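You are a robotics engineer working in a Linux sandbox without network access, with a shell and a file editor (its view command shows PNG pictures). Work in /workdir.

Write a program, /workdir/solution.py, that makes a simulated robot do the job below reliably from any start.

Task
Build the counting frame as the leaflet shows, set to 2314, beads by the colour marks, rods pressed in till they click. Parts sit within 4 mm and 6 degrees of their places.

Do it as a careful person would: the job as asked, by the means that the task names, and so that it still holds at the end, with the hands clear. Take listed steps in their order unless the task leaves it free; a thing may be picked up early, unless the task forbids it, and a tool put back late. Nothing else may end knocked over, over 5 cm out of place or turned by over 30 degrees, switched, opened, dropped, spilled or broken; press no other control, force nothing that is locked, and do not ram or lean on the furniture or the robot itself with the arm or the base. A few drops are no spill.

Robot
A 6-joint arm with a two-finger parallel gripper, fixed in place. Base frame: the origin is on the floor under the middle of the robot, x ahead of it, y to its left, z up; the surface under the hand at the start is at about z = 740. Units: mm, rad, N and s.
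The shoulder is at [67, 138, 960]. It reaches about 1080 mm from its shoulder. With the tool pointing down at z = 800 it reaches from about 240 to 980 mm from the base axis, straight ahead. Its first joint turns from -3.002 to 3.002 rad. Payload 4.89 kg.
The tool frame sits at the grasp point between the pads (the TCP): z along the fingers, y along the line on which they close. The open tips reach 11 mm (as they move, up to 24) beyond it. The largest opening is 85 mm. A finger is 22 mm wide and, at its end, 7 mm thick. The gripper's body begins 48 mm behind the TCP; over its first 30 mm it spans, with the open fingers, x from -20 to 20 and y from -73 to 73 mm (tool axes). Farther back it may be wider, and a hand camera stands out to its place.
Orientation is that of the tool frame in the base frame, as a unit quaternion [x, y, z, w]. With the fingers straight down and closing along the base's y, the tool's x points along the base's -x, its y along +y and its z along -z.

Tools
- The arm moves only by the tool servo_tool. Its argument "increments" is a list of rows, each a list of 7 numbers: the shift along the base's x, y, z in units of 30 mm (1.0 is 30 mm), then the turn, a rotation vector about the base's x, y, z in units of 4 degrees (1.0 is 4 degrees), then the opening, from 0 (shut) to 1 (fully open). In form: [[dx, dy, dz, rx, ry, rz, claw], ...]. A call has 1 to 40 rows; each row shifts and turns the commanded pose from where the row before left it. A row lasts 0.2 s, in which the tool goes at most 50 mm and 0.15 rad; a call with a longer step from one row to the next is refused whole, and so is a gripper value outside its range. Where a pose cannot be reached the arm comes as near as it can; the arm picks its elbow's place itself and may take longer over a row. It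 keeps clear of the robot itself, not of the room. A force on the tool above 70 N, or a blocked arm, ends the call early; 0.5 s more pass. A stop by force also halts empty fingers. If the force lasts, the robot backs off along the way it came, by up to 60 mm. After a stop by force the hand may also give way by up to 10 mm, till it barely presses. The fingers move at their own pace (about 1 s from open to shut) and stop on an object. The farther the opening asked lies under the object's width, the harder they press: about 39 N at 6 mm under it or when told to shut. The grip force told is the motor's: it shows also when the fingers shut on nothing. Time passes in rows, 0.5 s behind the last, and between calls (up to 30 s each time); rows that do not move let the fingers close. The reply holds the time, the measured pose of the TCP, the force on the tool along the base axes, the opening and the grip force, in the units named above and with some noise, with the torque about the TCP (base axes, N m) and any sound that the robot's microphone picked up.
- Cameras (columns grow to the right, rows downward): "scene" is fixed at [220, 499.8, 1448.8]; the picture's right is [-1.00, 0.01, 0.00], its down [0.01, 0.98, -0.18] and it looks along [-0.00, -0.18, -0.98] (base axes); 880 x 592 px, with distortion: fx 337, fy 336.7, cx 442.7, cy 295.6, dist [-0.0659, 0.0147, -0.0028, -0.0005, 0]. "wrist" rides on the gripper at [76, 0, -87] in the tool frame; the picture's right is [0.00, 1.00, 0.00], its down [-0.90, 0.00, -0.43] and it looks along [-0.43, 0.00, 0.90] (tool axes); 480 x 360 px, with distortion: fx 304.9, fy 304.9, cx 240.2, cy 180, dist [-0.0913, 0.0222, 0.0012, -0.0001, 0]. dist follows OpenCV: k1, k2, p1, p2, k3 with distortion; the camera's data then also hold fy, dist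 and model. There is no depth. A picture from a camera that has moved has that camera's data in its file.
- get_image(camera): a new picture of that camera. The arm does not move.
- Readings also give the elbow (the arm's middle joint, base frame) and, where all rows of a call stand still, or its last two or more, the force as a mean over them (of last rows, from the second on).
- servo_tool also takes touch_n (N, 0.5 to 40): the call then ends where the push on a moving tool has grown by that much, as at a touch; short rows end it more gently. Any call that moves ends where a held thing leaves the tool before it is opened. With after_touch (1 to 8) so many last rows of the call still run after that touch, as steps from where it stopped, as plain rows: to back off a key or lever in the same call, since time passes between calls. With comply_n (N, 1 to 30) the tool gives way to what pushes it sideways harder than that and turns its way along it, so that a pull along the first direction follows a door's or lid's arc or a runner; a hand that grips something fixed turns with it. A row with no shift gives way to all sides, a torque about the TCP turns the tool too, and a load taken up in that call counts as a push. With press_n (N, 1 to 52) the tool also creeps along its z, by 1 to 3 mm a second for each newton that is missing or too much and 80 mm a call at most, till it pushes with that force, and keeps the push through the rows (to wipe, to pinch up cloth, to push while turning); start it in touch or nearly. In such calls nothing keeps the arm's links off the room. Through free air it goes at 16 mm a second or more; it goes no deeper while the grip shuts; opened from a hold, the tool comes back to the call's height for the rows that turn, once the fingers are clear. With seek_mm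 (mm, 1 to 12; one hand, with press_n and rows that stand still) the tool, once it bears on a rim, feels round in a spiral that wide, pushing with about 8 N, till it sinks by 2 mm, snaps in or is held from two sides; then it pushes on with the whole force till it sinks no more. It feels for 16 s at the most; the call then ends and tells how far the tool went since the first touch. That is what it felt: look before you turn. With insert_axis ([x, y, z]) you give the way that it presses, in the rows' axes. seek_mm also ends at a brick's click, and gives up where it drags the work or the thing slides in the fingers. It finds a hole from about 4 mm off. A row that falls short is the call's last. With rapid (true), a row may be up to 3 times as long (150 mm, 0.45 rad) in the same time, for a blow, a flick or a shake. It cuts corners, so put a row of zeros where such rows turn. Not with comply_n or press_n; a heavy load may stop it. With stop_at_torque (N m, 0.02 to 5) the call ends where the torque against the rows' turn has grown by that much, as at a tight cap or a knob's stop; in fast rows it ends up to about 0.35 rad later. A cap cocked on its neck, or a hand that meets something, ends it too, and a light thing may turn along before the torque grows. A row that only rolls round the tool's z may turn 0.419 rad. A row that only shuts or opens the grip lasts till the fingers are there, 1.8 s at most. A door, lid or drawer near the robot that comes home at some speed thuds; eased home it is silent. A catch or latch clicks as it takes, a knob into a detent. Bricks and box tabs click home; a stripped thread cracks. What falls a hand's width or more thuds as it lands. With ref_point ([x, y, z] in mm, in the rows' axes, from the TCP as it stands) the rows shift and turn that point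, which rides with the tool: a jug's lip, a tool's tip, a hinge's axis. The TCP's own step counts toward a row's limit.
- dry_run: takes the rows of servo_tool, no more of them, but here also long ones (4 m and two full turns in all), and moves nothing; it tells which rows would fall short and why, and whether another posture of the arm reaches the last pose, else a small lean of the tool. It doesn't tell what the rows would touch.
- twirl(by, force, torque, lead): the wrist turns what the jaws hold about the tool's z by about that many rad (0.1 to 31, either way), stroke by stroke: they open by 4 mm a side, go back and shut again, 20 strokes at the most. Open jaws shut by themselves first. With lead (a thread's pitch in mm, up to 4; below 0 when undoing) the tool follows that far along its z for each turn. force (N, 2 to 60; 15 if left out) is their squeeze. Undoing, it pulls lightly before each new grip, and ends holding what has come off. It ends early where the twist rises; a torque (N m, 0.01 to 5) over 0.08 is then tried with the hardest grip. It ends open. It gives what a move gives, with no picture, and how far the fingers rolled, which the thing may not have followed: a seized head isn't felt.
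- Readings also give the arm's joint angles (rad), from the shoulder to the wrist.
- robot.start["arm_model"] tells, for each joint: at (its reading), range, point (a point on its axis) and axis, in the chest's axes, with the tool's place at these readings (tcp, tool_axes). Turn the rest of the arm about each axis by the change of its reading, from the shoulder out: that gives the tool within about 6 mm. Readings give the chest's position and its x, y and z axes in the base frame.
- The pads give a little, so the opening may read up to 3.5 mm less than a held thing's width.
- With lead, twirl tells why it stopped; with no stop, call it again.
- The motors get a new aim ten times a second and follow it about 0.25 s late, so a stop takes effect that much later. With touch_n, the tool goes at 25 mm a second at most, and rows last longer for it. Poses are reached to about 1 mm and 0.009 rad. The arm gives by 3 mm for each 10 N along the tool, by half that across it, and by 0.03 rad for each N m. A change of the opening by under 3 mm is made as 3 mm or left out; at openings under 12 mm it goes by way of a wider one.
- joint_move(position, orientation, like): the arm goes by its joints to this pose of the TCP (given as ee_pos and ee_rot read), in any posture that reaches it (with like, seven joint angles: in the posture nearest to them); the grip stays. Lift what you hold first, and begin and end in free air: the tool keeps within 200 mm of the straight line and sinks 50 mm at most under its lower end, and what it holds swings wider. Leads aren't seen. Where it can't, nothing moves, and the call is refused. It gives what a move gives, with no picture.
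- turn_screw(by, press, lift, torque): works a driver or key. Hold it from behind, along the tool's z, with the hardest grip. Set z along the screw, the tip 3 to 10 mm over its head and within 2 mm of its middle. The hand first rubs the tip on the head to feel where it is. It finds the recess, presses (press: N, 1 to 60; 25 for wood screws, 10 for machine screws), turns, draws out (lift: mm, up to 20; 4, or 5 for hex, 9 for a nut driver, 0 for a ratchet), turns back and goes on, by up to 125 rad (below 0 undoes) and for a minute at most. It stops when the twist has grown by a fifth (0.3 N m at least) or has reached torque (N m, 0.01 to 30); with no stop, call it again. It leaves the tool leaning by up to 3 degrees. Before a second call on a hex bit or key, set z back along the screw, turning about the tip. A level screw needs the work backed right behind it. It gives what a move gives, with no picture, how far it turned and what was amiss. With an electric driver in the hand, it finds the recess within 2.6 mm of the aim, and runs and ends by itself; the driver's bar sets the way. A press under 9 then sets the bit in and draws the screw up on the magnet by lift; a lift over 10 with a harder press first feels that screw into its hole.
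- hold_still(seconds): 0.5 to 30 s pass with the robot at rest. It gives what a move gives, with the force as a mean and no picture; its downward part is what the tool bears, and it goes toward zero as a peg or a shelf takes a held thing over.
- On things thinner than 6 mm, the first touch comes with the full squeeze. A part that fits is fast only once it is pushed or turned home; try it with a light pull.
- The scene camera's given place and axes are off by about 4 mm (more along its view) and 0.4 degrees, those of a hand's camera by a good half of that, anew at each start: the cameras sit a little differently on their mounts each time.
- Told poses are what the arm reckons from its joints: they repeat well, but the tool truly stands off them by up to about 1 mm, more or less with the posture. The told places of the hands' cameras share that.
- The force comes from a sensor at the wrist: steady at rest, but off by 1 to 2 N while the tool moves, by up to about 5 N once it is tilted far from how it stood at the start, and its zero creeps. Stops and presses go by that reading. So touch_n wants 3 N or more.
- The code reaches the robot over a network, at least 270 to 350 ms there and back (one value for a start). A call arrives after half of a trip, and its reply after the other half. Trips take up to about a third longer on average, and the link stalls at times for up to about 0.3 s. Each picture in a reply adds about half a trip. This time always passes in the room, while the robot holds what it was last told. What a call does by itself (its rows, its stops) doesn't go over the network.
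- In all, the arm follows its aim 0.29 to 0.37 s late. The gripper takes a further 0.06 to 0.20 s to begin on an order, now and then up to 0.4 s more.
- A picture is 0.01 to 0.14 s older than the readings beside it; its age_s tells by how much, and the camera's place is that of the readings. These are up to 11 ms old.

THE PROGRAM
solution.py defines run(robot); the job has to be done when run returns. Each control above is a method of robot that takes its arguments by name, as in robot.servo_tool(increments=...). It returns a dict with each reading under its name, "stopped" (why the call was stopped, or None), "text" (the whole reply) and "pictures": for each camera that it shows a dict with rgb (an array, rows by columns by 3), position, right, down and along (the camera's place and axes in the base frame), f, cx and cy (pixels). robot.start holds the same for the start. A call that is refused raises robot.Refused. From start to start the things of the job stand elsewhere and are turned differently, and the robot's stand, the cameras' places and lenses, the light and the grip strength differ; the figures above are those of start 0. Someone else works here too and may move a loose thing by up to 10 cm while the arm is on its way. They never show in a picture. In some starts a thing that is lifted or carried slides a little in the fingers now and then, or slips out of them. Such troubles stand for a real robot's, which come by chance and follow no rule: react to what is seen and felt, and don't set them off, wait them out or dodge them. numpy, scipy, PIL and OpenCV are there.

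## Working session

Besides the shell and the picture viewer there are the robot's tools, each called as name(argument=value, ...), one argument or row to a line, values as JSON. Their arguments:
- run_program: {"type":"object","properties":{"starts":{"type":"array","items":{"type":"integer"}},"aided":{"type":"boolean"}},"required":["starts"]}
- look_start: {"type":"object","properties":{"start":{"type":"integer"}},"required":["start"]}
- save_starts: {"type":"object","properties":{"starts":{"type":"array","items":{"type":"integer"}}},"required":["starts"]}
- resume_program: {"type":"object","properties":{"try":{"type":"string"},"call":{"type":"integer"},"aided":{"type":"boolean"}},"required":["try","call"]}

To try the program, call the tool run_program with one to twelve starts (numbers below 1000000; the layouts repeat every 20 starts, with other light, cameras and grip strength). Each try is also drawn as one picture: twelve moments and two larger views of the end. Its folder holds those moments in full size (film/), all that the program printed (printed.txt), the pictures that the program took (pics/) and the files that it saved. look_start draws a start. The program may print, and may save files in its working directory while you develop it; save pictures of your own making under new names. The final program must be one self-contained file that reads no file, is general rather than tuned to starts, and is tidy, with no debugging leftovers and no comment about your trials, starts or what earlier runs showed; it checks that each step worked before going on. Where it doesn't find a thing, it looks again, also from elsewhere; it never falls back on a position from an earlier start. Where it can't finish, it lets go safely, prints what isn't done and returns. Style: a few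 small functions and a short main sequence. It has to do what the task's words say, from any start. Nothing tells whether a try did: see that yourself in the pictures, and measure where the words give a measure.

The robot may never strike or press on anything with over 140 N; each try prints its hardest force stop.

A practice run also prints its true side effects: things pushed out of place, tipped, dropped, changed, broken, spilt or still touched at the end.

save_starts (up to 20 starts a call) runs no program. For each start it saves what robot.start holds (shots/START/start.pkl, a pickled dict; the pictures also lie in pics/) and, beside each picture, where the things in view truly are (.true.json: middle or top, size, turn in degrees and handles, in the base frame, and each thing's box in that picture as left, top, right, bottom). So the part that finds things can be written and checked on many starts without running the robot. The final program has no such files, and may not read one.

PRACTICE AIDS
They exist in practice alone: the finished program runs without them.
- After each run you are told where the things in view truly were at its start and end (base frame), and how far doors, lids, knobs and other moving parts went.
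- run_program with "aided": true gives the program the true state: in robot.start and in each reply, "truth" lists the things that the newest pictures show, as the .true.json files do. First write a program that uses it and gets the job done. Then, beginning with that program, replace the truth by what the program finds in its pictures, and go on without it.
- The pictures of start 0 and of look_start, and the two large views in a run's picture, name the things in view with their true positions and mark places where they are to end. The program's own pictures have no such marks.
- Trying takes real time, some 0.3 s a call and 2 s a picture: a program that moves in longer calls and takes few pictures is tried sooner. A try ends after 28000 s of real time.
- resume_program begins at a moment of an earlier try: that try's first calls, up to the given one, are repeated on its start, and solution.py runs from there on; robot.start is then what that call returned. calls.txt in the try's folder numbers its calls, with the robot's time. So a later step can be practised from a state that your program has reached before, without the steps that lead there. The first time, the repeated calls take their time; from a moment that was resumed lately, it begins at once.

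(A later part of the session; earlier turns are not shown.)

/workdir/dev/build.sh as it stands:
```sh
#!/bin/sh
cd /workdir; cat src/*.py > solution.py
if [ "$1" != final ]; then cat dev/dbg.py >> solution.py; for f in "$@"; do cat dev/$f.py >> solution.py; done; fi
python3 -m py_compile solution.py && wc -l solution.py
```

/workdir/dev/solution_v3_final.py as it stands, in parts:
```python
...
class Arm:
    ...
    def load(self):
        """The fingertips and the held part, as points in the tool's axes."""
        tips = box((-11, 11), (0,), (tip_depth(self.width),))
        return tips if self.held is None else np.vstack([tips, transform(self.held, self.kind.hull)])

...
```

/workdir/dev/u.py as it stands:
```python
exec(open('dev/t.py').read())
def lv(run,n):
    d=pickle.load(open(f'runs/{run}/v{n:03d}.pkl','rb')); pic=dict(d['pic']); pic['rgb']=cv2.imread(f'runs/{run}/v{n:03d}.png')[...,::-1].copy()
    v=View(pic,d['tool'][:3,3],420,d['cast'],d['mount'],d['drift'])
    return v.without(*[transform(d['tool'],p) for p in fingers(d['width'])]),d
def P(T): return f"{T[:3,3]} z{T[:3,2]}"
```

run_program(
  starts=[200,201,202,203,204,205,206,207,208,209],
)

```text
start 200: the program ran to its end; ended at 694 s after 371 calls; force stops 0; side effects: none; picture: runs/030_start200/film.png
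truly, at the start (base frame, mm): counting bead middle [629.0, 424.0, 757.0], turned -45.0 degrees; counting bead middle [133.0, 628.0, 757.0], turned -36.0 degrees; counting bead middle [702.0, 224.0, 749.0], turned 92.0 degrees; counting bead middle [212.0, 665.0, 757.0], turned -45.0 degrees; counting bead middle [484.0, 286.0, 757.0], turned -45.0 degrees; counting bead middle [776.0, 301.0, 749.0], turned 80.0 degrees; counting bead middle [260.0, 602.0, 757.0], turned -45.0 degrees; counting bead middle [593.0, 225.0, 757.0], turned -153.0 degrees; counting bead middle [211.0, 543.0, 757.0], turned -45.0 degrees; counting bead middle [559.0, 354.0, 757.0], turned -45.0 degrees; top bar middle [354.0, 424.0, 757.0], turned -42.0 degrees; wooden rod middle [274.0, 721.0, 821.0], turned -135.0 degrees; wooden rod middle [311.0, 758.0, 821.0], turned -135.0 degrees; wooden rod middle [311.0, 684.0, 821.0], turned -135.0 degrees; wooden rod middle [348.0, 721.0, 821.0], turned -135.0 degrees; craft board middle [421.0, 491.0, 744.0], turned -45.0 degrees
truly, at the end (base frame, mm): counting bead middle [382.0, 585.0, 807.0], turned -134.0 degrees; counting bead middle [384.0, 585.0, 789.0], turned -117.0 degrees; counting bead middle [428.0, 542.0, 825.0], turned 0.0 degrees; counting bead middle [428.0, 542.0, 807.0], turned -135.0 degrees; counting bead middle [428.0, 542.0, 789.0], turned -135.0 degrees; counting bead middle [470.0, 498.0, 789.0], turned 176.0 degrees; counting bead middle [516.0, 454.0, 825.0], turned 31.0 degrees; counting bead middle [515.0, 453.0, 807.0], turned -54.0 degrees; counting bead middle [515.0, 454.0, 789.0], turned 45.0 degrees; counting bead middle [514.0, 454.0, 843.0], turned 26.0 degrees; top bar middle [450.0, 520.0,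 888.0], turned -45.0 degrees; wooden rod middle [427.0, 542.0, 825.0], turned -134.0 degrees; wooden rod middle [515.0, 454.0, 825.0], turned -135.0 degrees; wooden rod middle [383.0, 585.0, 825.0], turned -135.0 degrees; wooden rod middle [471.0, 498.0, 825.0], turned -135.0 degrees; counting frame base middle [449.0, 520.0, 764.0], turned -45.0 degrees

start 201: the program ran to its end; ended at 670 s after 361 calls; force stops 0; side effects: none; picture: runs/030_start201/film.png
truly, at the start (base frame, mm): counting bead middle [735.0, 318.0, 757.0], turned -45.0 degrees; counting bead middle [253.0, 542.0, 757.0], turned 46.0 degrees; counting bead middle [750.0, 189.0, 757.0], turned -31.0 degrees; counting bead middle [318.0, 559.0, 757.0], turned -45.0 degrees; counting bead middle [590.0, 180.0, 757.0], turned -45.0 degrees; counting bead middle [832.0, 224.0, 753.0], turned 69.0 degrees; counting bead middle [366.0, 496.0, 757.0], turned -45.0 degrees; counting bead middle [683.0, 112.0, 757.0], turned -72.0 degrees; counting bead middle [317.0, 437.0, 757.0], turned -45.0 degrees; counting bead middle [665.0, 248.0, 757.0], turned -45.0 degrees; top bar middle [460.0, 318.0, 757.0], turned -42.0 degrees; wooden rod middle [380.0, 615.0, 821.0], turned -135.0 degrees; wooden rod middle [417.0, 652.0, 821.0], turned -135.0 degrees; wooden rod middle [417.0, 579.0, 821.0], turned -135.0 degrees; wooden rod middle [454.0, 615.0, 821.0], turned -135.0 degrees; rod holder middle [417.0, 615.0, 763.0], turned -45.0 degrees
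truly, at the end (base frame, mm): counting bead middle [490.0, 479.0, 807.0], turned -110.0 degrees; counting bead middle [489.0, 479.0, 789.0], turned -79.0 degrees; counting bead middle [534.0, 435.0, 825.0], turned -119.0 degrees; counting bead middle [533.0, 436.0, 807.0], turned -138.0 degrees; counting bead middle [533.0, 436.0, 789.0], turned -135.0 degrees; counting bead middle [577.0, 391.0, 789.0], turned -123.0 degrees; counting bead middle [621.0, 349.0, 807.0], turned 45.0 degrees; counting bead middle [621.0, 348.0, 825.0], turned 23.0 degrees; counting bead middle [621.0, 348.0, 789.0], turned 45.0 degrees; counting bead middle [621.0, 348.0, 843.0], turned 73.0 degrees; top bar middle [555.0, 414.0, 888.0], turned -45.0 degrees; wooden rod middle [533.0, 436.0, 825.0], turned -134.0 degrees; wooden rod middle [621.0, 348.0, 825.0], turned -135.0 degrees; wooden rod middle [489.0, 480.0, 825.0], turned -135.0 degrees; wooden rod middle [577.0, 392.0, 825.0], turned -134.0 degrees; counting frame base middle [555.0, 414.0, 764.0], turned -45.0 degrees

start 202: the program ran to its end; ended at 803 s after 436 calls; force stops 0; side effects: none; picture: runs/030_start202/film.png
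truly, at the start (base frame, mm): counting bead middle [771.0, 495.0, 757.0], turned -45.0 degrees; counting bead middle [290.0, 679.0, 757.0], turned -45.0 degrees; counting bead middle [822.0, 299.0, 749.0], turned -36.0 degrees; counting bead middle [341.0, 745.0, 757.0], turned -131.0 degrees; counting bead middle [626.0, 357.0, 757.0], turned -45.0 degrees; counting bead middle [916.0, 354.0, 749.0], turned 40.0 degrees; counting bead middle [402.0, 673.0, 757.0], turned -45.0 degrees; counting bead middle [755.0, 235.0, 749.0], turned 111.0 degrees; counting bead middle [352.0, 614.0, 757.0], turned -45.0 degrees; counting bead middle [700.0, 424.0, 757.0], turned -45.0 degrees; top bar middle [495.0, 495.0, 757.0], turned -42.0 degrees; wooden rod middle [416.0, 792.0, 821.0], turned -135.0 degrees; wooden rod middle [452.0, 829.0, 821.0], turned -135.0 degrees; wooden rod middle [452.0, 755.0, 821.0], turned -135.0 degrees; wooden rod middle [489.0, 792.0, 821.0], turned -135.0 degrees
truly, at the end (base frame, mm): counting bead middle [525.0, 658.0, 807.0], turned -121.0 degrees; counting bead middle [525.0, 657.0, 789.0], turned -135.0 degrees; counting bead middle [569.0, 612.0, 825.0], turned -126.0 degrees; counting bead middle [569.0, 612.0, 807.0], turned 136.0 degrees; counting bead middle [569.0, 613.0, 789.0], turned -135.0 degrees; counting bead middle [612.0, 569.0, 789.0], turned 135.0 degrees; counting bead middle [657.0, 525.0, 807.0], turned 31.0 degrees; counting bead middle [657.0, 526.0, 825.0], turned -156.0 degrees; counting bead middle [656.0, 525.0, 789.0], turned 45.0 degrees; counting bead middle [656.0, 526.0, 843.0], turned 64.0 degrees; top bar middle [591.0, 591.0, 888.0], turned -45.0 degrees; wooden rod middle [569.0, 613.0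, 825.0], turned -135.0 degrees; wooden rod middle [656.0, 525.0, 825.0], turned -135.0 degrees; wooden rod middle [525.0, 657.0, 825.0], turned -135.0 degrees; wooden rod middle [613.0, 569.0, 825.0], turned -135.0 degrees; counting frame base middle [591.0, 591.0, 764.0], turned -45.0 degrees

start 203: the program ran to its end; ended at 696 s after 370 calls; force stops 0; side effects: none; picture: runs/030_start203/film.png
truly, at the start (base frame, mm): counting bead middle [735.0, 460.0, 757.0], turned -45.0 degrees; counting bead middle [221.0, 643.0, 757.0], turned -134.0 degrees; counting bead middle [762.0, 204.0, 749.0], turned 136.0 degrees; counting bead middle [318.0, 700.0, 757.0], turned -45.0 degrees; counting bead middle [590.0, 322.0, 757.0], turned -45.0 degrees; counting bead middle [906.0, 357.0, 749.0], turned 126.0 degrees; counting bead middle [366.0, 638.0, 757.0], turned -45.0 degrees; counting bead middle [796.0, 276.0, 749.0], turned -50.0 degrees; counting bead middle [317.0, 578.0, 757.0], turned -45.0 degrees; counting bead middle [665.0, 389.0, 757.0], turned -45.0 degrees; top bar middle [460.0, 460.0, 757.0], turned -42.0 degrees; wooden rod middle [380.0, 757.0, 821.0], turned -135.0 degrees; wooden rod middle [417.0, 793.0, 821.0], turned -135.0 degrees; wooden rod middle [417.0, 720.0, 821.0], turned -135.0 degrees; wooden rod middle [454.0, 757.0, 821.0], turned -135.0 degrees
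truly, at the end (base frame, mm): counting bead middle [490.0, 621.0, 807.0], turned -134.0 degrees; counting bead middle [490.0, 620.0, 789.0], turned 133.0 degrees; counting bead middle [533.0, 577.0, 825.0], turned 46.0 degrees; counting bead middle [534.0, 578.0, 807.0], turned -137.0 degrees; counting bead middle [533.0, 578.0, 789.0], turned -132.0 degrees; counting bead middle [576.0, 533.0, 789.0], turned -151.0 degrees; counting bead middle [620.0, 490.0, 807.0], turned 45.0 degrees; counting bead middle [621.0, 489.0, 843.0], turned 39.0 degrees; counting bead middle [621.0, 490.0, 789.0], turned 45.0 degrees; counting bead middle [621.0, 490.0, 825.0], turned 64.0 degrees; top bar middle [555.0, 556.0, 888.0], turned -45.0 degrees; wooden rod middle [533.0, 577.0, 825.0], turned -135.0 degrees; wooden rod middle [621.0, 489.0, 825.0], turned -135.0 degrees; wooden rod middle [489.0, 621.0, 825.0], turned -136.0 degrees; wooden rod middle [577.0, 533.0, 825.0], turned -135.0 degrees; counting frame base middle [555.0, 555.0, 764.0], turned -45.0 degrees
truly, parts that move: room door lever turns from 0 (shut) to 40 (open) degrees: -0 at the start, -0 to -0 on the way, -0 at the end

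start 204: the program ran to its end; ended at 715 s after 374 calls; force stops 0; side effects: none; picture: runs/030_start204/film.png
truly, at the start (base frame, mm): counting bead middle [735.0, 389.0, 757.0], turned -45.0 degrees; counting bead middle [255.0, 573.0, 757.0], turned -45.0 degrees; counting bead middle [763.0, 254.0, 757.0], turned -49.0 degrees; counting bead middle [318.0, 629.0, 757.0], turned -45.0 degrees; counting bead middle [590.0, 251.0, 757.0], turned -45.0 degrees; counting bead middle [898.0, 306.0, 749.0], turned -37.0 degrees; counting bead middle [366.0, 567.0, 757.0], turned -45.0 degrees; counting bead middle [691.0, 139.0, 749.0], turned 171.0 degrees; counting bead middle [317.0, 508.0, 757.0], turned -45.0 degrees; counting bead middle [665.0, 318.0, 757.0], turned -45.0 degrees; top bar middle [460.0, 389.0, 757.0], turned -42.0 degrees; wooden rod middle [380.0, 686.0, 821.0], turned -135.0 degrees; wooden rod middle [417.0, 723.0, 821.0], turned -135.0 degrees; wooden rod middle [417.0, 649.0, 821.0], turned -135.0 degrees; wooden rod middle [454.0, 686.0, 821.0], turned -135.0 degrees; counting frame base middle [555.0, 484.0, 764.0], turned -45.0 degrees
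truly, at the end (base frame, mm): counting bead middle [490.0, 550.0, 807.0], turned -136.0 degrees; counting bead middle [490.0, 550.0, 789.0], turned -137.0 degrees; counting bead middle [533.0, 506.0, 825.0], turned -140.0 degrees; counting bead middle [533.0, 506.0, 807.0], turned -135.0 degrees; counting bead middle [534.0, 507.0, 789.0], turned -135.0 degrees; counting bead middle [577.0, 462.0, 789.0], turned 59.0 degrees; counting bead middle [621.0, 420.0, 807.0], turned 45.0 degrees; counting bead middle [621.0, 419.0, 825.0], turned -148.0 degrees; counting bead middle [621.0, 420.0, 789.0], turned 45.0 degrees; counting bead middle [621.0, 419.0, 843.0], turned 27.0 degrees; top bar middle [556.0, 485.0, 888.0], turned -45.0 degrees; wooden rod middle [533.0, 506.0, 825.0], turned -135.0 degrees; wooden rod middle [621.0, 419.0, 825.0], turned -135.0 degrees; wooden rod middle [490.0, 550.0, 825.0], turned -135.0 degrees; wooden rod middle [577.0, 463.0, 825.0], turned -135.0 degrees; counting frame base middle [555.0, 485.0, 764.0], turned -45.0 degrees
truly, parts that move: room door lever turns from 0 (shut) to 40 (open) degrees: -0 at the start, -0 to -0 on the way, -0 at the end

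start 205: the program ran to its end; ended at 677 s after 355 calls; force stops 0; side effects: none; picture: runs/030_start205/film.png
truly, at the start (base frame, mm): counting bead middle [806.0, 389.0, 757.0], turned -45.0 degrees; counting bead middle [304.0, 580.0, 757.0], turned -159.0 degrees; counting bead middle [827.0, 282.0, 757.0], turned 133.0 degrees; counting bead middle [389.0, 629.0, 757.0], turned -45.0 degrees; counting bead middle [661.0, 251.0, 757.0], turned -45.0 degrees; counting bead middle [932.0, 270.0, 749.0], turned -156.0 degrees; counting bead middle [437.0, 567.0, 757.0], turned -45.0 degrees; counting bead middle [728.0, 166.0, 757.0], turned -99.0 degrees; counting bead middle [387.0, 508.0, 757.0], turned -45.0 degrees; counting bead middle [735.0, 318.0, 757.0], turned -45.0 degrees; top bar middle [530.0, 389.0, 757.0], turned -42.0 degrees; wooden rod middle [451.0, 686.0, 821.0], turned -135.0 degrees; wooden rod middle [488.0, 723.0, 821.0], turned -135.0 degrees; wooden rod middle [488.0, 649.0, 821.0], turned -135.0 degrees; wooden rod middle [525.0, 686.0, 821.0], turned -135.0 degrees; craft board middle [597.0, 456.0, 744.0], turned -45.0 degrees
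truly, at the end (base frame, mm): counting bead middle [560.0, 550.0, 807.0], turned -137.0 degrees; counting bead middle [561.0, 550.0, 789.0], turned 106.0 degrees; counting bead middle [605.0, 506.0, 825.0], turned 29.0 degrees; counting bead middle [603.0, 506.0, 807.0], turned -154.0 degrees; counting bead middle [604.0, 507.0, 789.0], turned -135.0 degrees; counting bead middle [648.0, 462.0, 789.0], turned -74.0 degrees; counting bead middle [691.0, 418.0, 807.0], turned 44.0 degrees; counting bead middle [691.0, 419.0, 825.0], turned -9.0 degrees; counting bead middle [693.0, 419.0, 789.0], turned 44.0 degrees; counting bead middle [691.0, 419.0, 843.0], turned 45.0 degrees; top bar middle [627.0, 485.0, 888.0], turned -45.0 degrees; wooden rod middle [604.0, 506.0, 825.0], turned -135.0 degrees; wooden rod middle [692.0, 419.0, 825.0], turned -135.0 degrees; wooden rod middle [560.0, 550.0, 825.0], turned -135.0 degrees; wooden rod middle [648.0, 463.0, 825.0], turned -135.0 degrees; counting frame base middle [626.0, 485.0, 764.0], turned -45.0 degrees

start 206: the program ran to its end; ended at 685 s after 358 calls; force stops 0; side effects: none; picture: runs/030_start206/film.png
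truly, at the start (base frame, mm): counting bead middle [735.0, 389.0, 757.0], turned -45.0 degrees; counting bead middle [255.0, 573.0, 757.0], turned -45.0 degrees; counting bead middle [794.0, 269.0, 755.0], turned -45.0 degrees; counting bead middle [311.0, 655.0, 757.0], turned -42.0 degrees; counting bead middle [590.0, 251.0, 757.0], turned -45.0 degrees; counting bead middle [895.0, 293.0, 749.0], turned 98.0 degrees; counting bead middle [366.0, 567.0, 757.0], turned -45.0 degrees; counting bead middle [672.0, 158.0, 757.0], turned -38.0 degrees; counting bead middle [317.0, 508.0, 757.0], turned -45.0 degrees; counting bead middle [665.0, 318.0, 757.0], turned -45.0 degrees; top bar middle [460.0, 389.0, 757.0], turned -42.0 degrees; wooden rod middle [380.0, 686.0, 821.0], turned -135.0 degrees; wooden rod middle [417.0, 723.0, 821.0], turned -135.0 degrees; wooden rod middle [417.0, 649.0, 821.0], turned -135.0 degrees; wooden rod middle [454.0, 686.0, 821.0], turned -135.0 degrees; yellow t-shirt middle [200.0, 780.0, 792.0], its own corners (two of the hem, then the upper outer ends) [[260.0, 876.0, 795.0], [311.0, 821.0, 789.0], [267.0, 753.0, 791.0], [177.0, 846.0, 792.0]], the middle of its top edge [277.0, 861.0, 791.0], 27% lying open
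truly, at the end (base frame, mm): counting bead middle [490.0, 550.0, 807.0], turned -136.0 degrees; counting bead middle [489.0, 550.0, 789.0], turned -135.0 degrees; counting bead middle [534.0, 506.0, 825.0], turned -45.0 degrees; counting bead middle [533.0, 506.0, 807.0], turned -74.0 degrees; counting bead middle [534.0, 506.0, 789.0], turned -135.0 degrees; counting bead middle [576.0, 462.0, 789.0], turned -172.0 degrees; counting bead middle [620.0, 420.0, 807.0], turned 45.0 degrees; counting bead middle [621.0, 418.0, 825.0], turned 55.0 degrees; counting bead middle [620.0, 420.0, 789.0], turned 45.0 degrees; counting bead middle [621.0, 419.0, 843.0], turned 45.0 degrees; top bar middle [555.0, 485.0, 888.0], turned -45.0 degrees; wooden rod middle [621.0, 419.0, 825.0], turned -135.0 degrees; wooden rod middle [489.0, 550.0, 825.0], turned -135.0 degrees; wooden rod middle [577.0, 463.0, 825.0], turned -135.0 degrees; counting frame base middle [555.0, 484.0, 764.0], turned -45.0 degrees; craft board middle [527.0, 456.0, 744.0], turned -45.0 degrees

start 207: the program ran to its end; ended at 737 s after 398 calls; force stops 0; side effects: none; picture: runs/030_start207/film.png
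truly, at the start (base frame, mm): counting bead middle [771.0, 354.0, 757.0], turned -45.0 degrees; counting bead middle [288.0, 567.0, 757.0], turned -68.0 degrees; counting bead middle [802.0, 139.0, 749.0], turned -86.0 degrees; counting bead middle [354.0, 594.0, 757.0], turned -45.0 degrees; counting bead middle [626.0, 216.0, 757.0], turned -45.0 degrees; counting bead middle [849.0, 287.0, 757.0], turned -123.0 degrees; counting bead middle [402.0, 532.0, 757.0], turned -45.0 degrees; counting bead middle [753.0, 63.0, 749.0], turned -95.0 degrees; counting bead middle [352.0, 472.0, 757.0], turned -45.0 degrees; counting bead middle [700.0, 283.0, 757.0], turned -45.0 degrees; top bar middle [495.0, 354.0, 757.0], turned -42.0 degrees; wooden rod middle [416.0, 651.0, 821.0], turned -135.0 degrees; wooden rod middle [453.0, 687.0, 821.0], turned -135.0 degrees; wooden rod middle [453.0, 614.0, 821.0], turned -135.0 degrees; wooden rod middle [489.0, 651.0, 821.0], turned -135.0 degrees; yellow t-shirt middle [235.0, 745.0, 792.0], its own corners (two of the hem, then the upper outer ends) [[295.0, 841.0, 795.0], [347.0, 785.0, 789.0], [302.0, 717.0, 791.0], [213.0, 811.0, 792.0]], the middle of its top edge [313.0, 825.0, 791.0], 27% lying open
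truly, at the end (base frame, mm): counting bead middle [525.0, 514.0, 807.0], turned -134.0 degrees; counting bead middle [525.0, 515.0, 789.0], turned -152.0 degrees; counting bead middle [570.0, 471.0, 825.0], turned -179.0 degrees; counting bead middle [569.0, 470.0, 807.0], turned -151.0 degrees; counting bead middle [568.0, 471.0, 789.0], turned -135.0 degrees; counting bead middle [613.0, 427.0, 789.0], turned -24.0 degrees; counting bead middle [656.0, 383.0, 807.0], turned 44.0 degrees; counting bead middle [656.0, 384.0, 843.0], turned -9.0 degrees; counting bead middle [656.0, 384.0, 789.0], turned 45.0 degrees; counting bead middle [656.0, 383.0, 825.0], turned 45.0 degrees; top bar middle [591.0, 449.0, 888.0], turned -45.0 degrees; wooden rod middle [569.0, 471.0, 825.0], turned -135.0 degrees; wooden rod middle [656.0, 383.0, 825.0], turned -135.0 degrees; wooden rod middle [525.0, 515.0, 825.0], turned -135.0 degrees; wooden rod middle [612.0, 427.0, 825.0], turned -135.0 degrees; counting frame base middle [591.0, 449.0, 764.0], turned -45.0 degrees
truly, parts that move: room door lever turns from 0 (shut) to 40 (open) degrees: -0 at the start, -0 to -0 on the way, -0 at the end

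start 208: the program ran to its end; ended at 684 s after 362 calls; force stops 0; side effects: none; picture: runs/030_start208/film.png
truly, at the start (base frame, mm): counting bead middle [771.0, 424.0, 757.0], turned -45.0 degrees; counting bead middle [277.0, 631.0, 757.0], turned 95.0 degrees; counting bead middle [874.0, 234.0, 749.0], turned 141.0 degrees; counting bead middle [354.0, 665.0, 757.0], turned -45.0 degrees; counting bead middle [626.0, 286.0, 757.0], turned -45.0 degrees; counting bead middle [832.0, 377.0, 757.0], turned -45.0 degrees; counting bead middle [402.0, 602.0, 757.0], turned -45.0 degrees; counting bead middle [745.0, 232.0, 757.0], turned 80.0 degrees; counting bead middle [352.0, 543.0, 757.0], turned -45.0 degrees; counting bead middle [700.0, 354.0, 757.0], turned -45.0 degrees; top bar middle [495.0, 424.0, 757.0], turned -42.0 degrees; wooden rod middle [416.0, 721.0, 821.0], turned -135.0 degrees; wooden rod middle [453.0, 758.0, 821.0], turned -135.0 degrees; wooden rod middle [453.0, 684.0, 821.0], turned -135.0 degrees; wooden rod middle [489.0, 721.0, 821.0], turned -135.0 degrees
truly, at the end (base frame, mm): counting bead middle [526.0, 586.0, 807.0], turned -147.0 degrees; counting bead middle [525.0, 585.0, 789.0], turned -8.0 degrees; counting bead middle [569.0, 542.0, 825.0], turned 63.0 degrees; counting bead middle [568.0, 541.0, 807.0], turned -135.0 degrees; counting bead middle [568.0, 541.0, 789.0], turned -135.0 degrees; counting bead middle [613.0, 498.0, 789.0], turned 45.0 degrees; counting bead middle [655.0, 455.0, 807.0], turned 45.0 degrees; counting bead middle [656.0, 454.0, 825.0], turned 171.0 degrees; counting bead middle [656.0, 454.0, 789.0], turned 45.0 degrees; counting bead middle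 [657.0, 454.0, 843.0], turned 64.0 degrees; top bar middle [591.0, 520.0, 888.0], turned -45.0 degrees; wooden rod middle [569.0, 542.0, 825.0], turned -135.0 degrees; wooden rod middle [656.0, 454.0, 825.0], turned -135.0 degrees; wooden rod middle [525.0, 586.0, 825.0], turned -135.0 degrees; wooden rod middle [613.0, 498.0, 825.0], turned -135.0 degrees; counting frame base middle [591.0, 520.0, 764.0], turned -45.0 degrees
truly, parts that move: room door lever turns from 0 (shut) to 40 (open) degrees: -0 at the start, -0 to -0 on the way, -0 at the end

start 209: the program ran to its end; ended at 695 s after 379 calls; force stops 0; side effects: none; picture: runs/030_start209/film.png
truly, at the start (base frame, mm): counting bead middle [806.0, 389.0, 757.0], turned -45.0 degrees; counting bead middle [325.0, 573.0, 757.0], turned -45.0 degrees; counting bead middle [871.0, 176.0, 749.0], turned 179.0 degrees; counting bead middle [389.0, 629.0, 757.0], turned -45.0 degrees; counting bead middle [661.0, 251.0, 757.0], turned -45.0 degrees; counting bead middle [959.0, 290.0, 749.0], turned -131.0 degrees; counting bead middle [437.0, 567.0, 757.0], turned -45.0 degrees; counting bead middle [772.0, 175.0, 755.0], turned 165.0 degrees; counting bead middle [387.0, 508.0, 757.0], turned -45.0 degrees; counting bead middle [735.0, 318.0, 757.0], turned -45.0 degrees; top bar middle [530.0, 389.0, 757.0], turned -42.0 degrees; wooden rod middle [451.0, 686.0, 821.0], turned -135.0 degrees; wooden rod middle [488.0, 723.0, 821.0], turned -135.0 degrees; wooden rod middle [488.0, 649.0, 821.0], turned -135.0 degrees; wooden rod middle [525.0, 686.0, 821.0], turned -135.0 degrees
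truly, at the end (base frame, mm): counting bead middle [561.0, 550.0, 807.0], turned -156.0 degrees; counting bead middle [560.0, 550.0, 789.0], turned -156.0 degrees; counting bead middle [605.0, 506.0, 825.0], turned 94.0 degrees; counting bead middle [604.0, 506.0, 807.0], turned -85.0 degrees; counting bead middle [604.0, 506.0, 789.0], turned -135.0 degrees; counting bead middle [647.0, 463.0, 789.0], turned -44.0 degrees; counting bead middle [692.0, 418.0, 807.0], turned 44.0 degrees; counting bead middle [692.0, 418.0, 825.0], turned 176.0 degrees; counting bead middle [692.0, 419.0, 789.0], turned 22.0 degrees; counting bead middle [692.0, 418.0, 843.0], turned 27.0 degrees; top bar middle [625.0, 485.0, 888.0], turned -45.0 degrees; wooden rod middle [604.0, 506.0, 825.0], turned -135.0 degrees; wooden rod middle [692.0, 419.0, 825.0], turned -135.0 degrees; wooden rod middle [560.0, 550.0, 825.0], turned -135.0 degrees; wooden rod middle [648.0, 463.0, 825.0], turned -135.0 degrees; counting frame base middle [626.0, 485.0, 764.0], turned -45.0 degrees
truly, parts that move: room door lever turns from 0 (shut) to 40 (open) degrees: -0 at the start, -0 to -0 on the way, -0 at the end
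```

```bash
cd /workdir; for s in 200 201 202 203 204 205 206 207 208 209; do echo "== $s: $(cat runs/030_start$s/printed.txt | head -3)"; grep -c "" runs/030_start$s/calls.txt; grep -i -n "left the tool\|thud\|slip" runs/030_start$s/calls.txt | cut -c1-200; done; head -5 runs/030_start202/calls.txt | cut -c1-250; ls runs/030_start206 runs/030_start206/film
```

```text
== 200: 
371
== 201: 
361
== 202: 
436
== 203: 
370
== 204: 
374
== 205: 
355
== 206: 
358
== 207: 
398
== 208: 
362
== 209: 
379
1 4.9 s servo_tool
2 5.2 s get_image
3 6.9 s servo_tool
4 7.2 s get_image
5 9.1 s servo_tool
runs/030_start206:
calls.txt
film
film.png
pics
printed.txt
solution.py

runs/030_start206/film:
00_0s.png
01_27s.png
02_74s.png
03_96s.png
04_124s.png
05_158s.png
06_221s.png
07_276s.png
08_347s.png
09_434s.png
10_597s.png
11_685s.png
```

View /workdir/runs/030_start206/film.png

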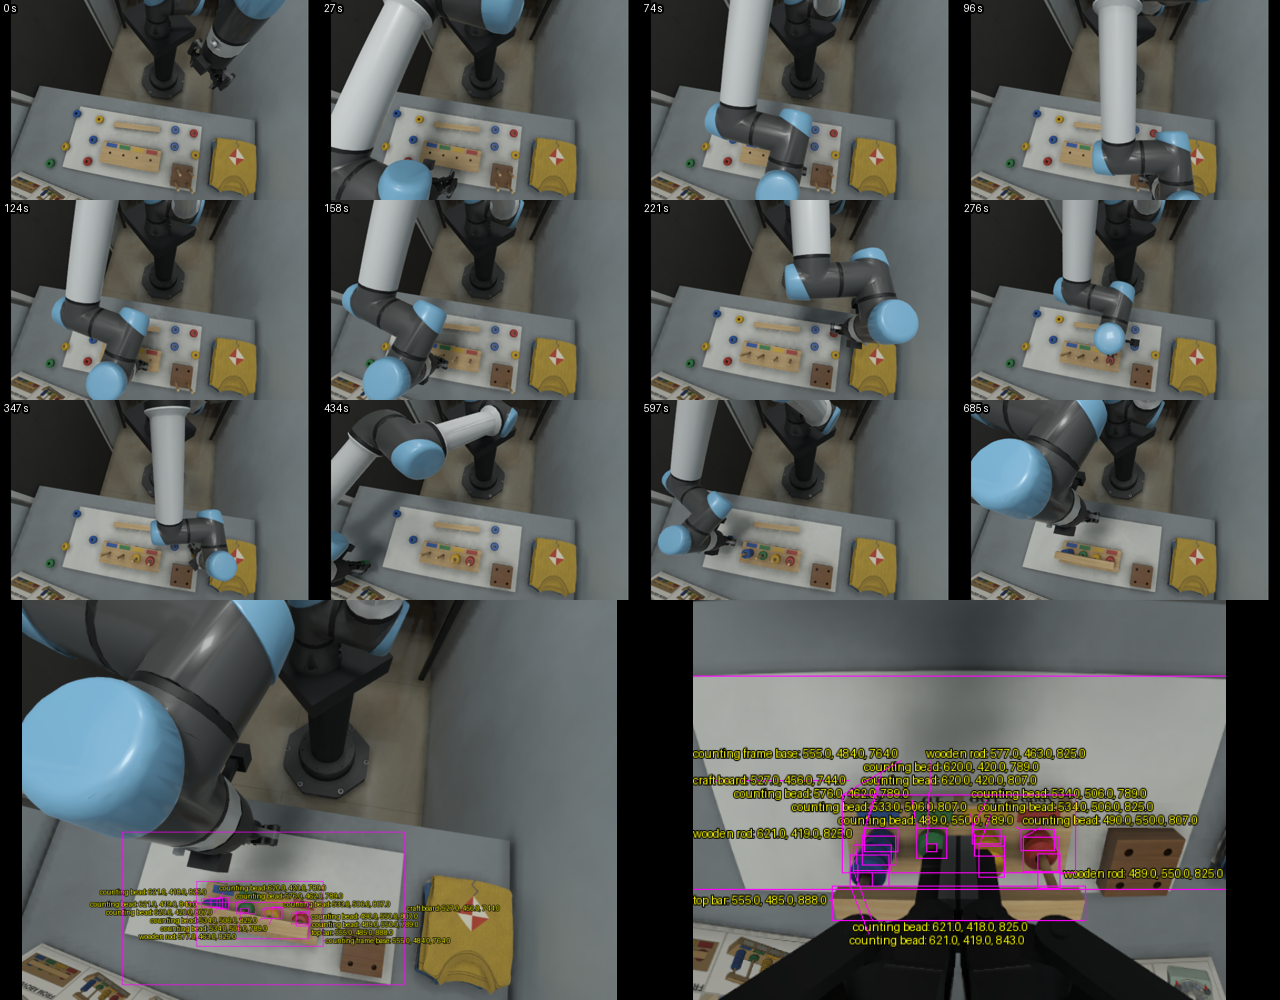

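```bash
cd /workdir && cat dev/showp.py; ls runs/030_start206/pics | tail -6; python3 - <<'E'
import json,glob,numpy as np
for s in (202,207):
    print('==',s)
    fs=sorted(glob.glob(f'runs/030_start{s}/pics/*wrist*.json'))
    out=[]
    for f in fs:
        d=json.load(open(f)); p=np.array(d['position'])
        out.append(f"{f.split('/')[-1][:3]}:{p.round().astype(int).tolist()}")
    print(' '.join(out))
E
```

```text
import sys,cv2,numpy as np,glob
ims=[]
for a in sys.argv[2:]:
    s,n=a.split(':'); fs=sorted(glob.glob(f'runs/{sys.argv[1]}_start{s}/pics/*_wrist.png')); f=[f for f in fs if int(f.split('/')[-1][:3])<=int(n)][-1]
    im=cv2.imread(f); im=(255*(im/255/max(np.percentile(im,99)/255,.3)).clip(0,1)**.8).astype(np.uint8)
    cv2.putText(im,f'{s}:{f.split("/")[-1][:3]}',(5,20),0,.6,(0,0,255),2); ims.append(im)
while len(ims)%3 and len(ims)>3: ims.append(ims[0]*0)
cv2.imwrite('dev/a.png',np.vstack([np.hstack(ims[i:i+3]) for i in range(0,len(ims),3)]))
372_wrist.json
372_wrist.png
376_wrist.json
376_wrist.png
383_wrist.json
383_wrist.png
== 202
000:[-114, 575, 1129] 002:[523, 518, 1068] 005:[538, 532, 1037] 007:[492, 485, 946] 010:[645, 534, 958] 012:[538, 533, 947] 015:[538, 641, 957] 017:[576, 570, 1003] 021:[283, 632, 1168] 024:[460, 458, 1167] 026:[637, 281, 1168] 029:[383, 682, 1056] 032:[399, 700, 997] 042:[440, 568, 1003] 097:[439, 569, 1002] 100:[433, 562, 993] 102:[440, 568, 994] 120:[347, 719, 1058] 124:[365, 738, 998] 133:[484, 526, 1003] 147:[417, 717, 1056] 150:[433, 732, 994] 158:[524, 477, 999] 205:[380, 749, 1050] 208:[389, 764, 990] 216:[564, 430, 995] 232:[220, 605, 1057] 235:[240, 625, 901] 243:[404, 640, 1031] 250:[466, 529, 1052] 253:[701, 422, 1058] 256:[720, 442, 901] 264:[406, 641, 1030] 274:[466, 530, 1052] 276:[559, 282, 1057] 280:[575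, 304, 902] 287:[449, 598, 1030] 296:[488, 509, 1052] 298:[271, 674, 1057] 301:[291, 692, 902] 310:[449, 597, 1031] 320:[488, 507, 1051] 322:[753, 226, 1057] 325:[770, 244, 902] 333:[450, 596, 1031] 341:[488, 507, 1052] 343:[835, 276, 1046] 346:[854, 289, 896] 355:[607, 441, 1024] 362:[510, 485, 1053] 365:[284, 541, 1057] 368:[302, 561, 902] 375:[644, 403, 1030] 385:[532, 464, 1052] 387:[334, 601, 1057] 390:[350, 620, 902] 398:[645, 403, 1030] 408:[533, 464, 1053] 410:[685, 162, 1057] 413:[702, 180, 902] 421:[644, 402, 1031] 430:[532, 464, 1053] 432:[635, 350, 1056] 435:[638, 386, 902] 444:[645, 404, 1031] 452:[532, 463, 1051] 454:[412, 434, 1058] 457:[410, 570, 911] 465:[432, 594, 1031]
== 207
000:[129, 560, 1146] 002:[529, 388, 1067] 005:[537, 397, 1036] 007:[492, 350, 946] 010:[645, 398, 956] 012:[537, 396, 946] 015:[538, 503, 958] 017:[583, 441, 1006] 021:[284, 496, 1167] 024:[461, 319, 1167] 026:[637, 142, 1167] 029:[383, 543, 1056] 032:[399, 560, 997] 042:[440, 430, 1003] 057:[346, 580, 1056] 061:[365, 599, 1000] 071:[484, 386, 1003] 088:[420, 579, 1057] 092:[437, 598, 999] 102:[528, 342, 1003] 118:[381, 617, 1057] 122:[399, 635, 999] 131:[572, 299, 1003] 149:[218, 498, 1057] 152:[237, 514, 909] 160:[405, 502, 1030] 171:[466, 390, 1051] 173:[700, 283, 1056] 176:[721, 303, 902] 185:[405, 502, 1031] 195:[466, 391, 1053] 198:[559, 143, 1057] 201:[575, 166, 902] 204:[559, 148, 1056] 206:[628, 117, 1058] 209:[643, 136, 902] 217:[449, 458, 1031] 225:[488, 369, 1052] 227:[286, 526, 1057] 230:[303, 544, 902] 239:[449, 459, 1030] 249:[487, 369, 1051] 251:[738, 67, 1057] 254:[750, 86, 901] 263:[449, 459, 1030] 271:[487, 370, 1052] 273:[778, 216, 1057] 276:[797, 235, 910] 285:[599, 307, 1030] 295:[510, 346, 1051] 297:[282, 402, 1057] 300:[290, 409, 892] 307:[644, 263, 1030] 316:[533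, 326, 1052] 318:[331, 462, 1056] 321:[352, 481, 902] 330:[643, 264, 1031] 337:[534, 325, 1051] 340:[630, 212, 1057] 343:[651, 232, 901] 351:[644, 263, 1031] 360:[533, 325, 1052] 362:[682, -8, 1057] 365:[700, 10, 901] 372:[643, 262, 1030] 382:[532, 325, 1052] 384:[414, 294, 1057] 387:[410, 430, 912] 406:[524, 382, 1066] 408:[284, 495, 1167] 410:[462, 319, 1168] 413:[636, 141, 1166] 415:[413, 293, 1056] 418:[582, 276, 910] 425:[595, 292, 1032]
```

```bash
cd /workdir && python3 dev/showp.py 030 206:360 202:42 202:97 202:102 202:158 207:406 && dev/build.sh
```

```text
1296 solution.py
```

View /workdir/dev/a.png

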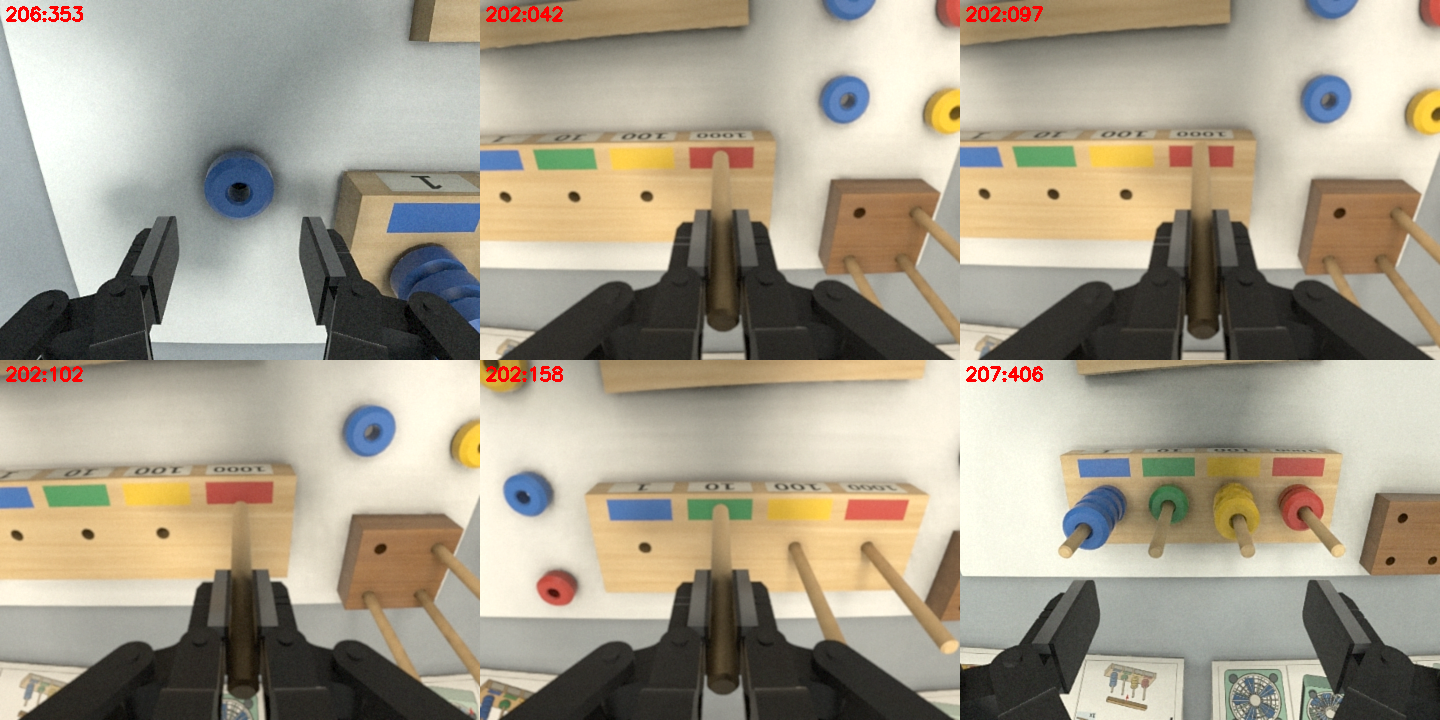

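run_program(
  starts=[202],
  aided=true,
)

```text
start 202: the program ran to its end; ended at 777 s after 422 calls; force stops 0; side effects: none; picture: runs/031_start202/film.png
truly, at the start (base frame, mm): counting bead middle [771.0, 495.0, 757.0], turned -45.0 degrees; counting bead middle [290.0, 679.0, 757.0], turned -45.0 degrees; counting bead middle [822.0, 299.0, 749.0], turned -36.0 degrees; counting bead middle [341.0, 745.0, 757.0], turned -131.0 degrees; counting bead middle [626.0, 357.0, 757.0], turned -45.0 degrees; counting bead middle [916.0, 354.0, 749.0], turned 40.0 degrees; counting bead middle [402.0, 673.0, 757.0], turned -45.0 degrees; counting bead middle [755.0, 235.0, 749.0], turned 111.0 degrees; counting bead middle [352.0, 614.0, 757.0], turned -45.0 degrees; counting bead middle [700.0, 424.0, 757.0], turned -45.0 degrees; top bar middle [495.0, 495.0, 757.0], turned -42.0 degrees; wooden rod middle [416.0, 792.0, 821.0], turned -135.0 degrees; wooden rod middle [452.0, 829.0, 821.0], turned -135.0 degrees; wooden rod middle [452.0, 755.0, 821.0], turned -135.0 degrees; wooden rod middle [489.0, 792.0, 821.0], turned -135.0 degrees
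truly, at the end (base frame, mm): counting bead middle [525.0, 656.0, 807.0], turned -134.0 degrees; counting bead middle [524.0, 657.0, 789.0], turned -135.0 degrees; counting bead middle [568.0, 612.0, 825.0], turned -125.0 degrees; counting bead middle [568.0, 613.0, 807.0], turned 135.0 degrees; counting bead middle [568.0, 614.0, 789.0], turned -152.0 degrees; counting bead middle [612.0, 569.0, 789.0], turned 131.0 degrees; counting bead middle [656.0, 526.0, 807.0], turned 31.0 degrees; counting bead middle [656.0, 525.0, 825.0], turned -154.0 degrees; counting bead middle [657.0, 525.0, 789.0], turned 46.0 degrees; counting bead middle [657.0, 525.0, 843.0], turned 37.0 degrees; top bar middle [590.0, 590.0, 888.0], turned -45.0 degrees; wooden rod middle [568.0, 613.0, 825.0], turned -135.0 degrees; wooden rod middle [656.0, 525.0, 825.0], turned -135.0 degrees; wooden rod middle [524.0, 657.0, 825.0], turned -135.0 degrees; wooden rod middle [612.0, 569.0, 825.0], turned -135.0 degrees; counting frame base middle [590.0, 591.0, 764.0], turned -45.0 degrees
calls 422 t 777.2 events set_rodgreen@141:part does not go in
```

```bash
cd /workdir && awk -F'[][ ]' '$2<=200' runs/031_start202/log.txt | grep -v "fit best\|servo {'touch" | cut -c1-200 | head -120; cat dev/t22.py
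```

```text
[2 5]    fit track_frame share 0.99 moved [ 0.26 -0.09  0.06] [-0.   -0.    0.25]
[2 5]    fit track_frame share 0.99 moved [ 0.   -0.01  0.06] [-0. -0.  0.]
[2 5] find_frame [] [591.   587.44 780.12] [ -0.    -0.   -44.74]
[14 27] fit_mount [] [-1.23 -0.18  1.51] [-0.2   0.34  0.25] [591.13 588.7  780.36] [ -0.    -0.   -44.92]
[14 27] find_base [] 
[21 38] survey [] {'StandingRod': [(-213, 20, 41), (-266, 20, 41), (-214, 72, 41), (-267, 72, 41)], 'red': [(-275, -149, -23), (199, 65, -31)], 'yellow': [(194, -139, -31), (-287, -64, -31), (371, -42
[23 48] choose_grasp [] part (-214, 20, 40) tilt 0 yaw -0 held [ 0. -0. 41.] [-0.  0. -0.] crowd -0.0
[26 52]    fit refit share 0.82 moved [-0.15  0.09  0.08] [-0.04  0.01 -0.  ]
[27 55] feel [5, 5] left 1.0 err [ 0.62 -0.11  0.79]
[29 59] fetch ['StandingRod'] 9.7
[32 63] carry []  ((-214, 20) 43) ((-214, 20) 95) ((-93, -46) 95) ((-93, -46) 62)
[33 63]    fit track_frame share 0.97 moved [0.18 0.36 0.  ] [-0. -0.  0.]
[33 63] measure [] held [ 1.28 -0.23 41.12] [0.02 0.13 0.02] frame [591.13 590.44 779.86] [ -0.    -0.   -44.91]
[35 69] feel [] left 14.7 err [-0.75 -0.66 14.71]
[36 70] measure_rod [] held [ 1.39 -0.23 40.83] [0.02 0.13 0.02]
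[40 74] settle [] err [-0.13  1.12  0.51] 0.28 load 1.60
[41 76] feel [3] left 22.1 err [-0.13  0.22 22.11]
[42 79] feel [13] left 21.6 err [-0.23  0.22 21.61]
[46 83] settle [] err [ 0.41 -0.34 -0.19] 0.24 load 0.66
[47 85] feel [3] left 21.8 err [ 0.01 -0.24 21.81]
[48 88] feel [13] left 21.3 err [ 0.01 -0.04 21.31]
[50 90] settle [] err [ 0.13 -0.11  3.91] 0.30 load 0.45
[51 92] feel [3] left 23.0 err [ 0.13  0.09 23.01]
[52 94] feel [13] left 23.0 err [ 0.33  0.39 23.01]
[56 99] settle [] err [-0.07 -0.04  0.41] 0.30 load 0.53
[57 101] feel [3] left 21.9 err [ 0.83 -0.44 21.91]
[58 105] feel [13] left 4.1 err [-0.27  0.06  4.11]
[59 107]    servo {'press_n': 16, 'insert_axis': [0, 0, -1]} [525.  657.9 866. ] F [1.4, -1.8, 15.0] w 9.7  ['heard: snap']
[61 110] set_rod ['red'] 
[64 114] choose_grasp [] part (-265, 20, 41) tilt 0 yaw 0 held [ 0.  0. 41.] [-0.  0.  0.] crowd -0.0
[67 118]    fit refit share 0.82 moved [-1.73  0.32 -0.  ] [ 0.12 -0.01 -0.  ]
[68 122] feel [5, 5] left 0.8 err [-0.64  0.25 -0.5 ]
[70 126] fetch ['StandingRod'] 9.7
[74 134] carry []  ((-266, 19) 43) ((-266, 19) 95) ((-266, -46) 95) ((-31, -46) 95) ((-31, -46) 62)
[75 134]    fit track_frame share 0.99 moved [-0.29 -0.27 -0.01] [-0. -0. -0.]
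[75 134] measure [] held [-0.35 -0.29 40.69] [ 0.1  -0.4   0.01] frame [590.73 590.45 779.86] [ -0.    -0.   -44.91]
[77 139] feel [] left 14.9 err [ 0.03 -0.51 14.85]
[78 140] measure_rod [] held [-0.29 -0.29 40.54] [ 0.1  -0.4   0.01]
[80 143] settle [] err [ 0.09 -0.09  4.8 ] 0.19 load 0.35
[81 146] feel [3] left 4.2 err [-0.51 -0.09  4.2 ]
[82 148]    servo {'press_n': 16, 'insert_axis': [0, 0, -1]} [568.2 612.7 865.4] F [-2.8, -1.7, 16.3] w 9.7  ['heard: snap']
[84 152] set_rod ['yellow'] 
[87 156] choose_grasp [] part (-213, 71, 41) tilt 0 yaw 0 held [ 2.15  0.   40.94] [-0.  3.  0.] crowd -0.0
[90 160]    fit refit share 0.84 moved [ 0.04 -0.16 -0.05] [-0.08 -0.    0.  ]
[91 163] feel [5, 5] left 0.4 err [ 0.19  0.35 -0.07]
[93 167] fetch ['StandingRod'] 9.7
[96 173] carry []  ((-213, 72) 42) ((-213, 72) 173) ((31, -47) 172) ((31, -47) 62)
[97 173]    fit track_frame share 0.98 moved [-0.55  0.04  0.02] [-0.    0.   -0.01]
[97 173] measure [] held [ 2.11  0.01 40.96] [0.12 3.14 0.01] frame [590.37 590.87 779.88] [ -0.    -0.   -44.93]
[99 178] feel [] left 14.4 err [-0.18  0.02 14.41]
[100 180] measure_rod [] held [ 2.33  0.01 40.36] [0.12 3.14 0.01]
[104 185] settle [] err [ 0.44  0.11 -0.1 ] 0.31 load 0.86
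[105 187] feel [3] left 22.0 err [ 0.14  0.21 22.  ]
[106 189] feel [13] left 21.5 err [ 0.14  0.21 21.5 ]
[110 194] settle [] err [-0.22 -0.16 -0.1 ] 0.21 load 0.53
[111 195] feel [3] left 22.5 err [-0.52 -0.06 22.5 ]
[112 198] feel [13] left 21.7 err [-0.22 -0.06 21.7 ]
[116 202] settle [] err [-0.2  -1.03  0.1 ] 0.54 load 1.26
[117 204] feel [3] left 23.0 err [ 0.2  -0.43 23.  ]
[118 206] feel [13] left 23.0 err [ 0.4  -0.33 23.  ]
[122 211] settle [] err [0.3  0.75 0.3 ] 0.18 load 1.06
[123 213] feel [3] left 23.0 err [-0.3   0.15 23.  ]
[124 215] feel [13] left 23.3 err [ 0.4   0.85 23.3 ]
[126 217] settle [] err [-0.23 -0.34  4.2 ] 0.17 load 0.43
[127 219] feel [3] left 23.2 err [-0.33 -0.44 23.2 ]
[128 222] feel [13] left 23.1 err [-0.03 -0.14 23.1 ]
[132 226] settle [] err [-0.28  0.58  0.1 ] 0.30 load 1.09
[133 228] feel [3] left 22.1 err [-0.58 -0.22 22.1 ]
[134 231] feel [13] left 21.8 err [-0.48 -0.42 21.8 ]
[138 235] settle [] err [-0.04 -0.07 -0.5 ] 0.32 load 0.52
[139 237] feel [3] left 23.0 err [ 0.06  0.23 23.  ]
[140 239] feel [13] left 23.1 err [ 0.36  1.03 23.1 ]
[141 241] set_rod ['green'] RAISED Retry('the part does not go in')
[144 244] carry [] , 3) 40) ((31, 3) 38) ((31, -3) 46) ((31, -3) 42) ((31, -3) 40) ((31, -3) 38) ((31, -3) 53) ((31, -4) 45) ((31, -47) 45) ((31, -47) 62)
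[145 244]    fit track_frame share 0.97 moved [0.34 0.1  0.  ] [-0.  0. -0.]
[145 244] measure [] held [ 2.95 -0.34 40.5 ] [0.12 4.63 0.02] frame [590.68 590.7  779.88] [ -0.    -0.   -44.93]
[147 250] feel [] left 14.7 err [ 0.09  0.08 14.72]
[148 251] measure_rod [] held [ 3.06 -0.34 40.21] [0.12 4.63 0.02]
[152 256] settle [] err [ 0.2  -0.24 -0.  ] 0.38 load 0.49
[153 259] feel [3] left 4.7 err [-0.3  -0.64  4.6 ]
[154 261]    servo {'press_n': 16, 'insert_axis': [0, 0, -1]} [612.1 568.9 865.4] F [-2.7, -0.9, 15.1] w 9.7  ['heard: snap']
[156 265] set_rod ['green'] 
[159 270] choose_grasp [] part (-265, 71, 40) tilt 0 yaw 0 held [ 4.29  0.   40.78] [-0.  6.  0.] crowd -0.0
[162 275]    fit refit share 0.85 moved [ 0.01  0.13 -0.1 ] [ 0.06 -0.01  0.  ]
[163 279] feel [5, 5] left 0.5 err [-0.45  0.19  0.2 ]
[165 282] fetch ['StandingRod'] 9.7
[168 289] carry []  ((-266, 71) 42) ((-265, 71) 173) ((93, -48) 172) ((93, -48) 62)
[169 289]    fit track_frame share 0.98 moved [-0.14 -0.33  0.01] [-0.    0.    0.03]
[169 289] measure [] held [ 3.95 -0.18 41.23] [0.11 6.09 0.01] frame [590.34 590.56 779.88] [ -0.   -0.  -44.9]
[171 295] feel [] left 15.4 err [ 0.47 -0.02 15.4 ]
[172 296] measure_rod [] held [ 3.81 -0.18 41.65] [0.11 6.09 0.01]
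[176 301] settle [] err [ 0.5   0.07 -0.2 ] 0.10 load 0.56
[177 304] feel [3] left 4.3 err [ 0.2  -0.13  4.3 ]
[178 306]    servo {'press_n': 16, 'insert_axis': [0, 0, -1]} [656.3 524.8 866.8] F [-3.4, -0.2, 16.7] w 9.7  ['heard: snap']
[180 309] set_rod ['blue'] 
[183 315] choose_grasp [] part (-275, -146, -31) tilt 0 yaw -0 held [ 0.   0.  15.5] [0. 0. 0.] crowd -0.0
[186 319]    fit refit share 0.95 moved [-3.08 -0.23  7.51] [ 0.6   0.16 -0.  ]
[187 323] feel [5, 5] left 1.0 err [ 0.04 -0.85  0.6 ]
[189 327] fetch ['red'] 38.2
[192 333] carry []  ((-274, -150) 36) ((-274, -149) 45) ((-93, -95) 45) ((-93, -95) 171)
[193 333]    fit track_frame share 0.99 moved [ 0.32  0.91 -0.  ] [-0.   -0.    0.07]
[193 333] measure [-95] held [-0.47  0.38 16.13] [-0.48  1.06 -0.01] frame [591.21 590.99 779.88] [ -0.    -0.   -44.83]
[195 337] settle [] err [-0.12  0.03  3.7 ] 0.23 load 0.23
[196 343] feel [3] left 0.7 err [-0.12  0.43  0.5 ]
[200 350]    fit track_frame share 0.98 moved [ 0.   -0.27 -0.01] [-0.   -0.   -0.11]
[200 350] count_stack ['red'] 1
[200 350] add_bead ['red', 1] 
exec(open('dev/u.py').read())
import re,sys
for run in sorted(glob.glob(f'runs/{sys.argv[1]}_start*')):
    L=open(run+'/log.txt').read().split('\n'); out=[]
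    for i,l in enumerate(L):
        if re.search(r'measure \[-[89]5\]',l) and 'RAISED' not in l:
            seq=[]
            for m in L[i+1:]:
                if 'feel' in m: seq.append(float(re.search(r'left ([\d.]+)',m)[1]))
                if 'add_bead' in m or 'count_stack' in m: break
            c=next(m for m in L[i:] if 'add_bead' in m); c=re.search(r"'(\w)",c)[1]
            out.append(c+('.' if len(seq)==1 else str(len(seq))))
    print(run[5:],' '.join(out))
```

```bash
cd /workdir && dev/build.sh final && cmp solution.py dev/solution_v3_final.py && echo same
```

```text
1212 solution.py
same
```

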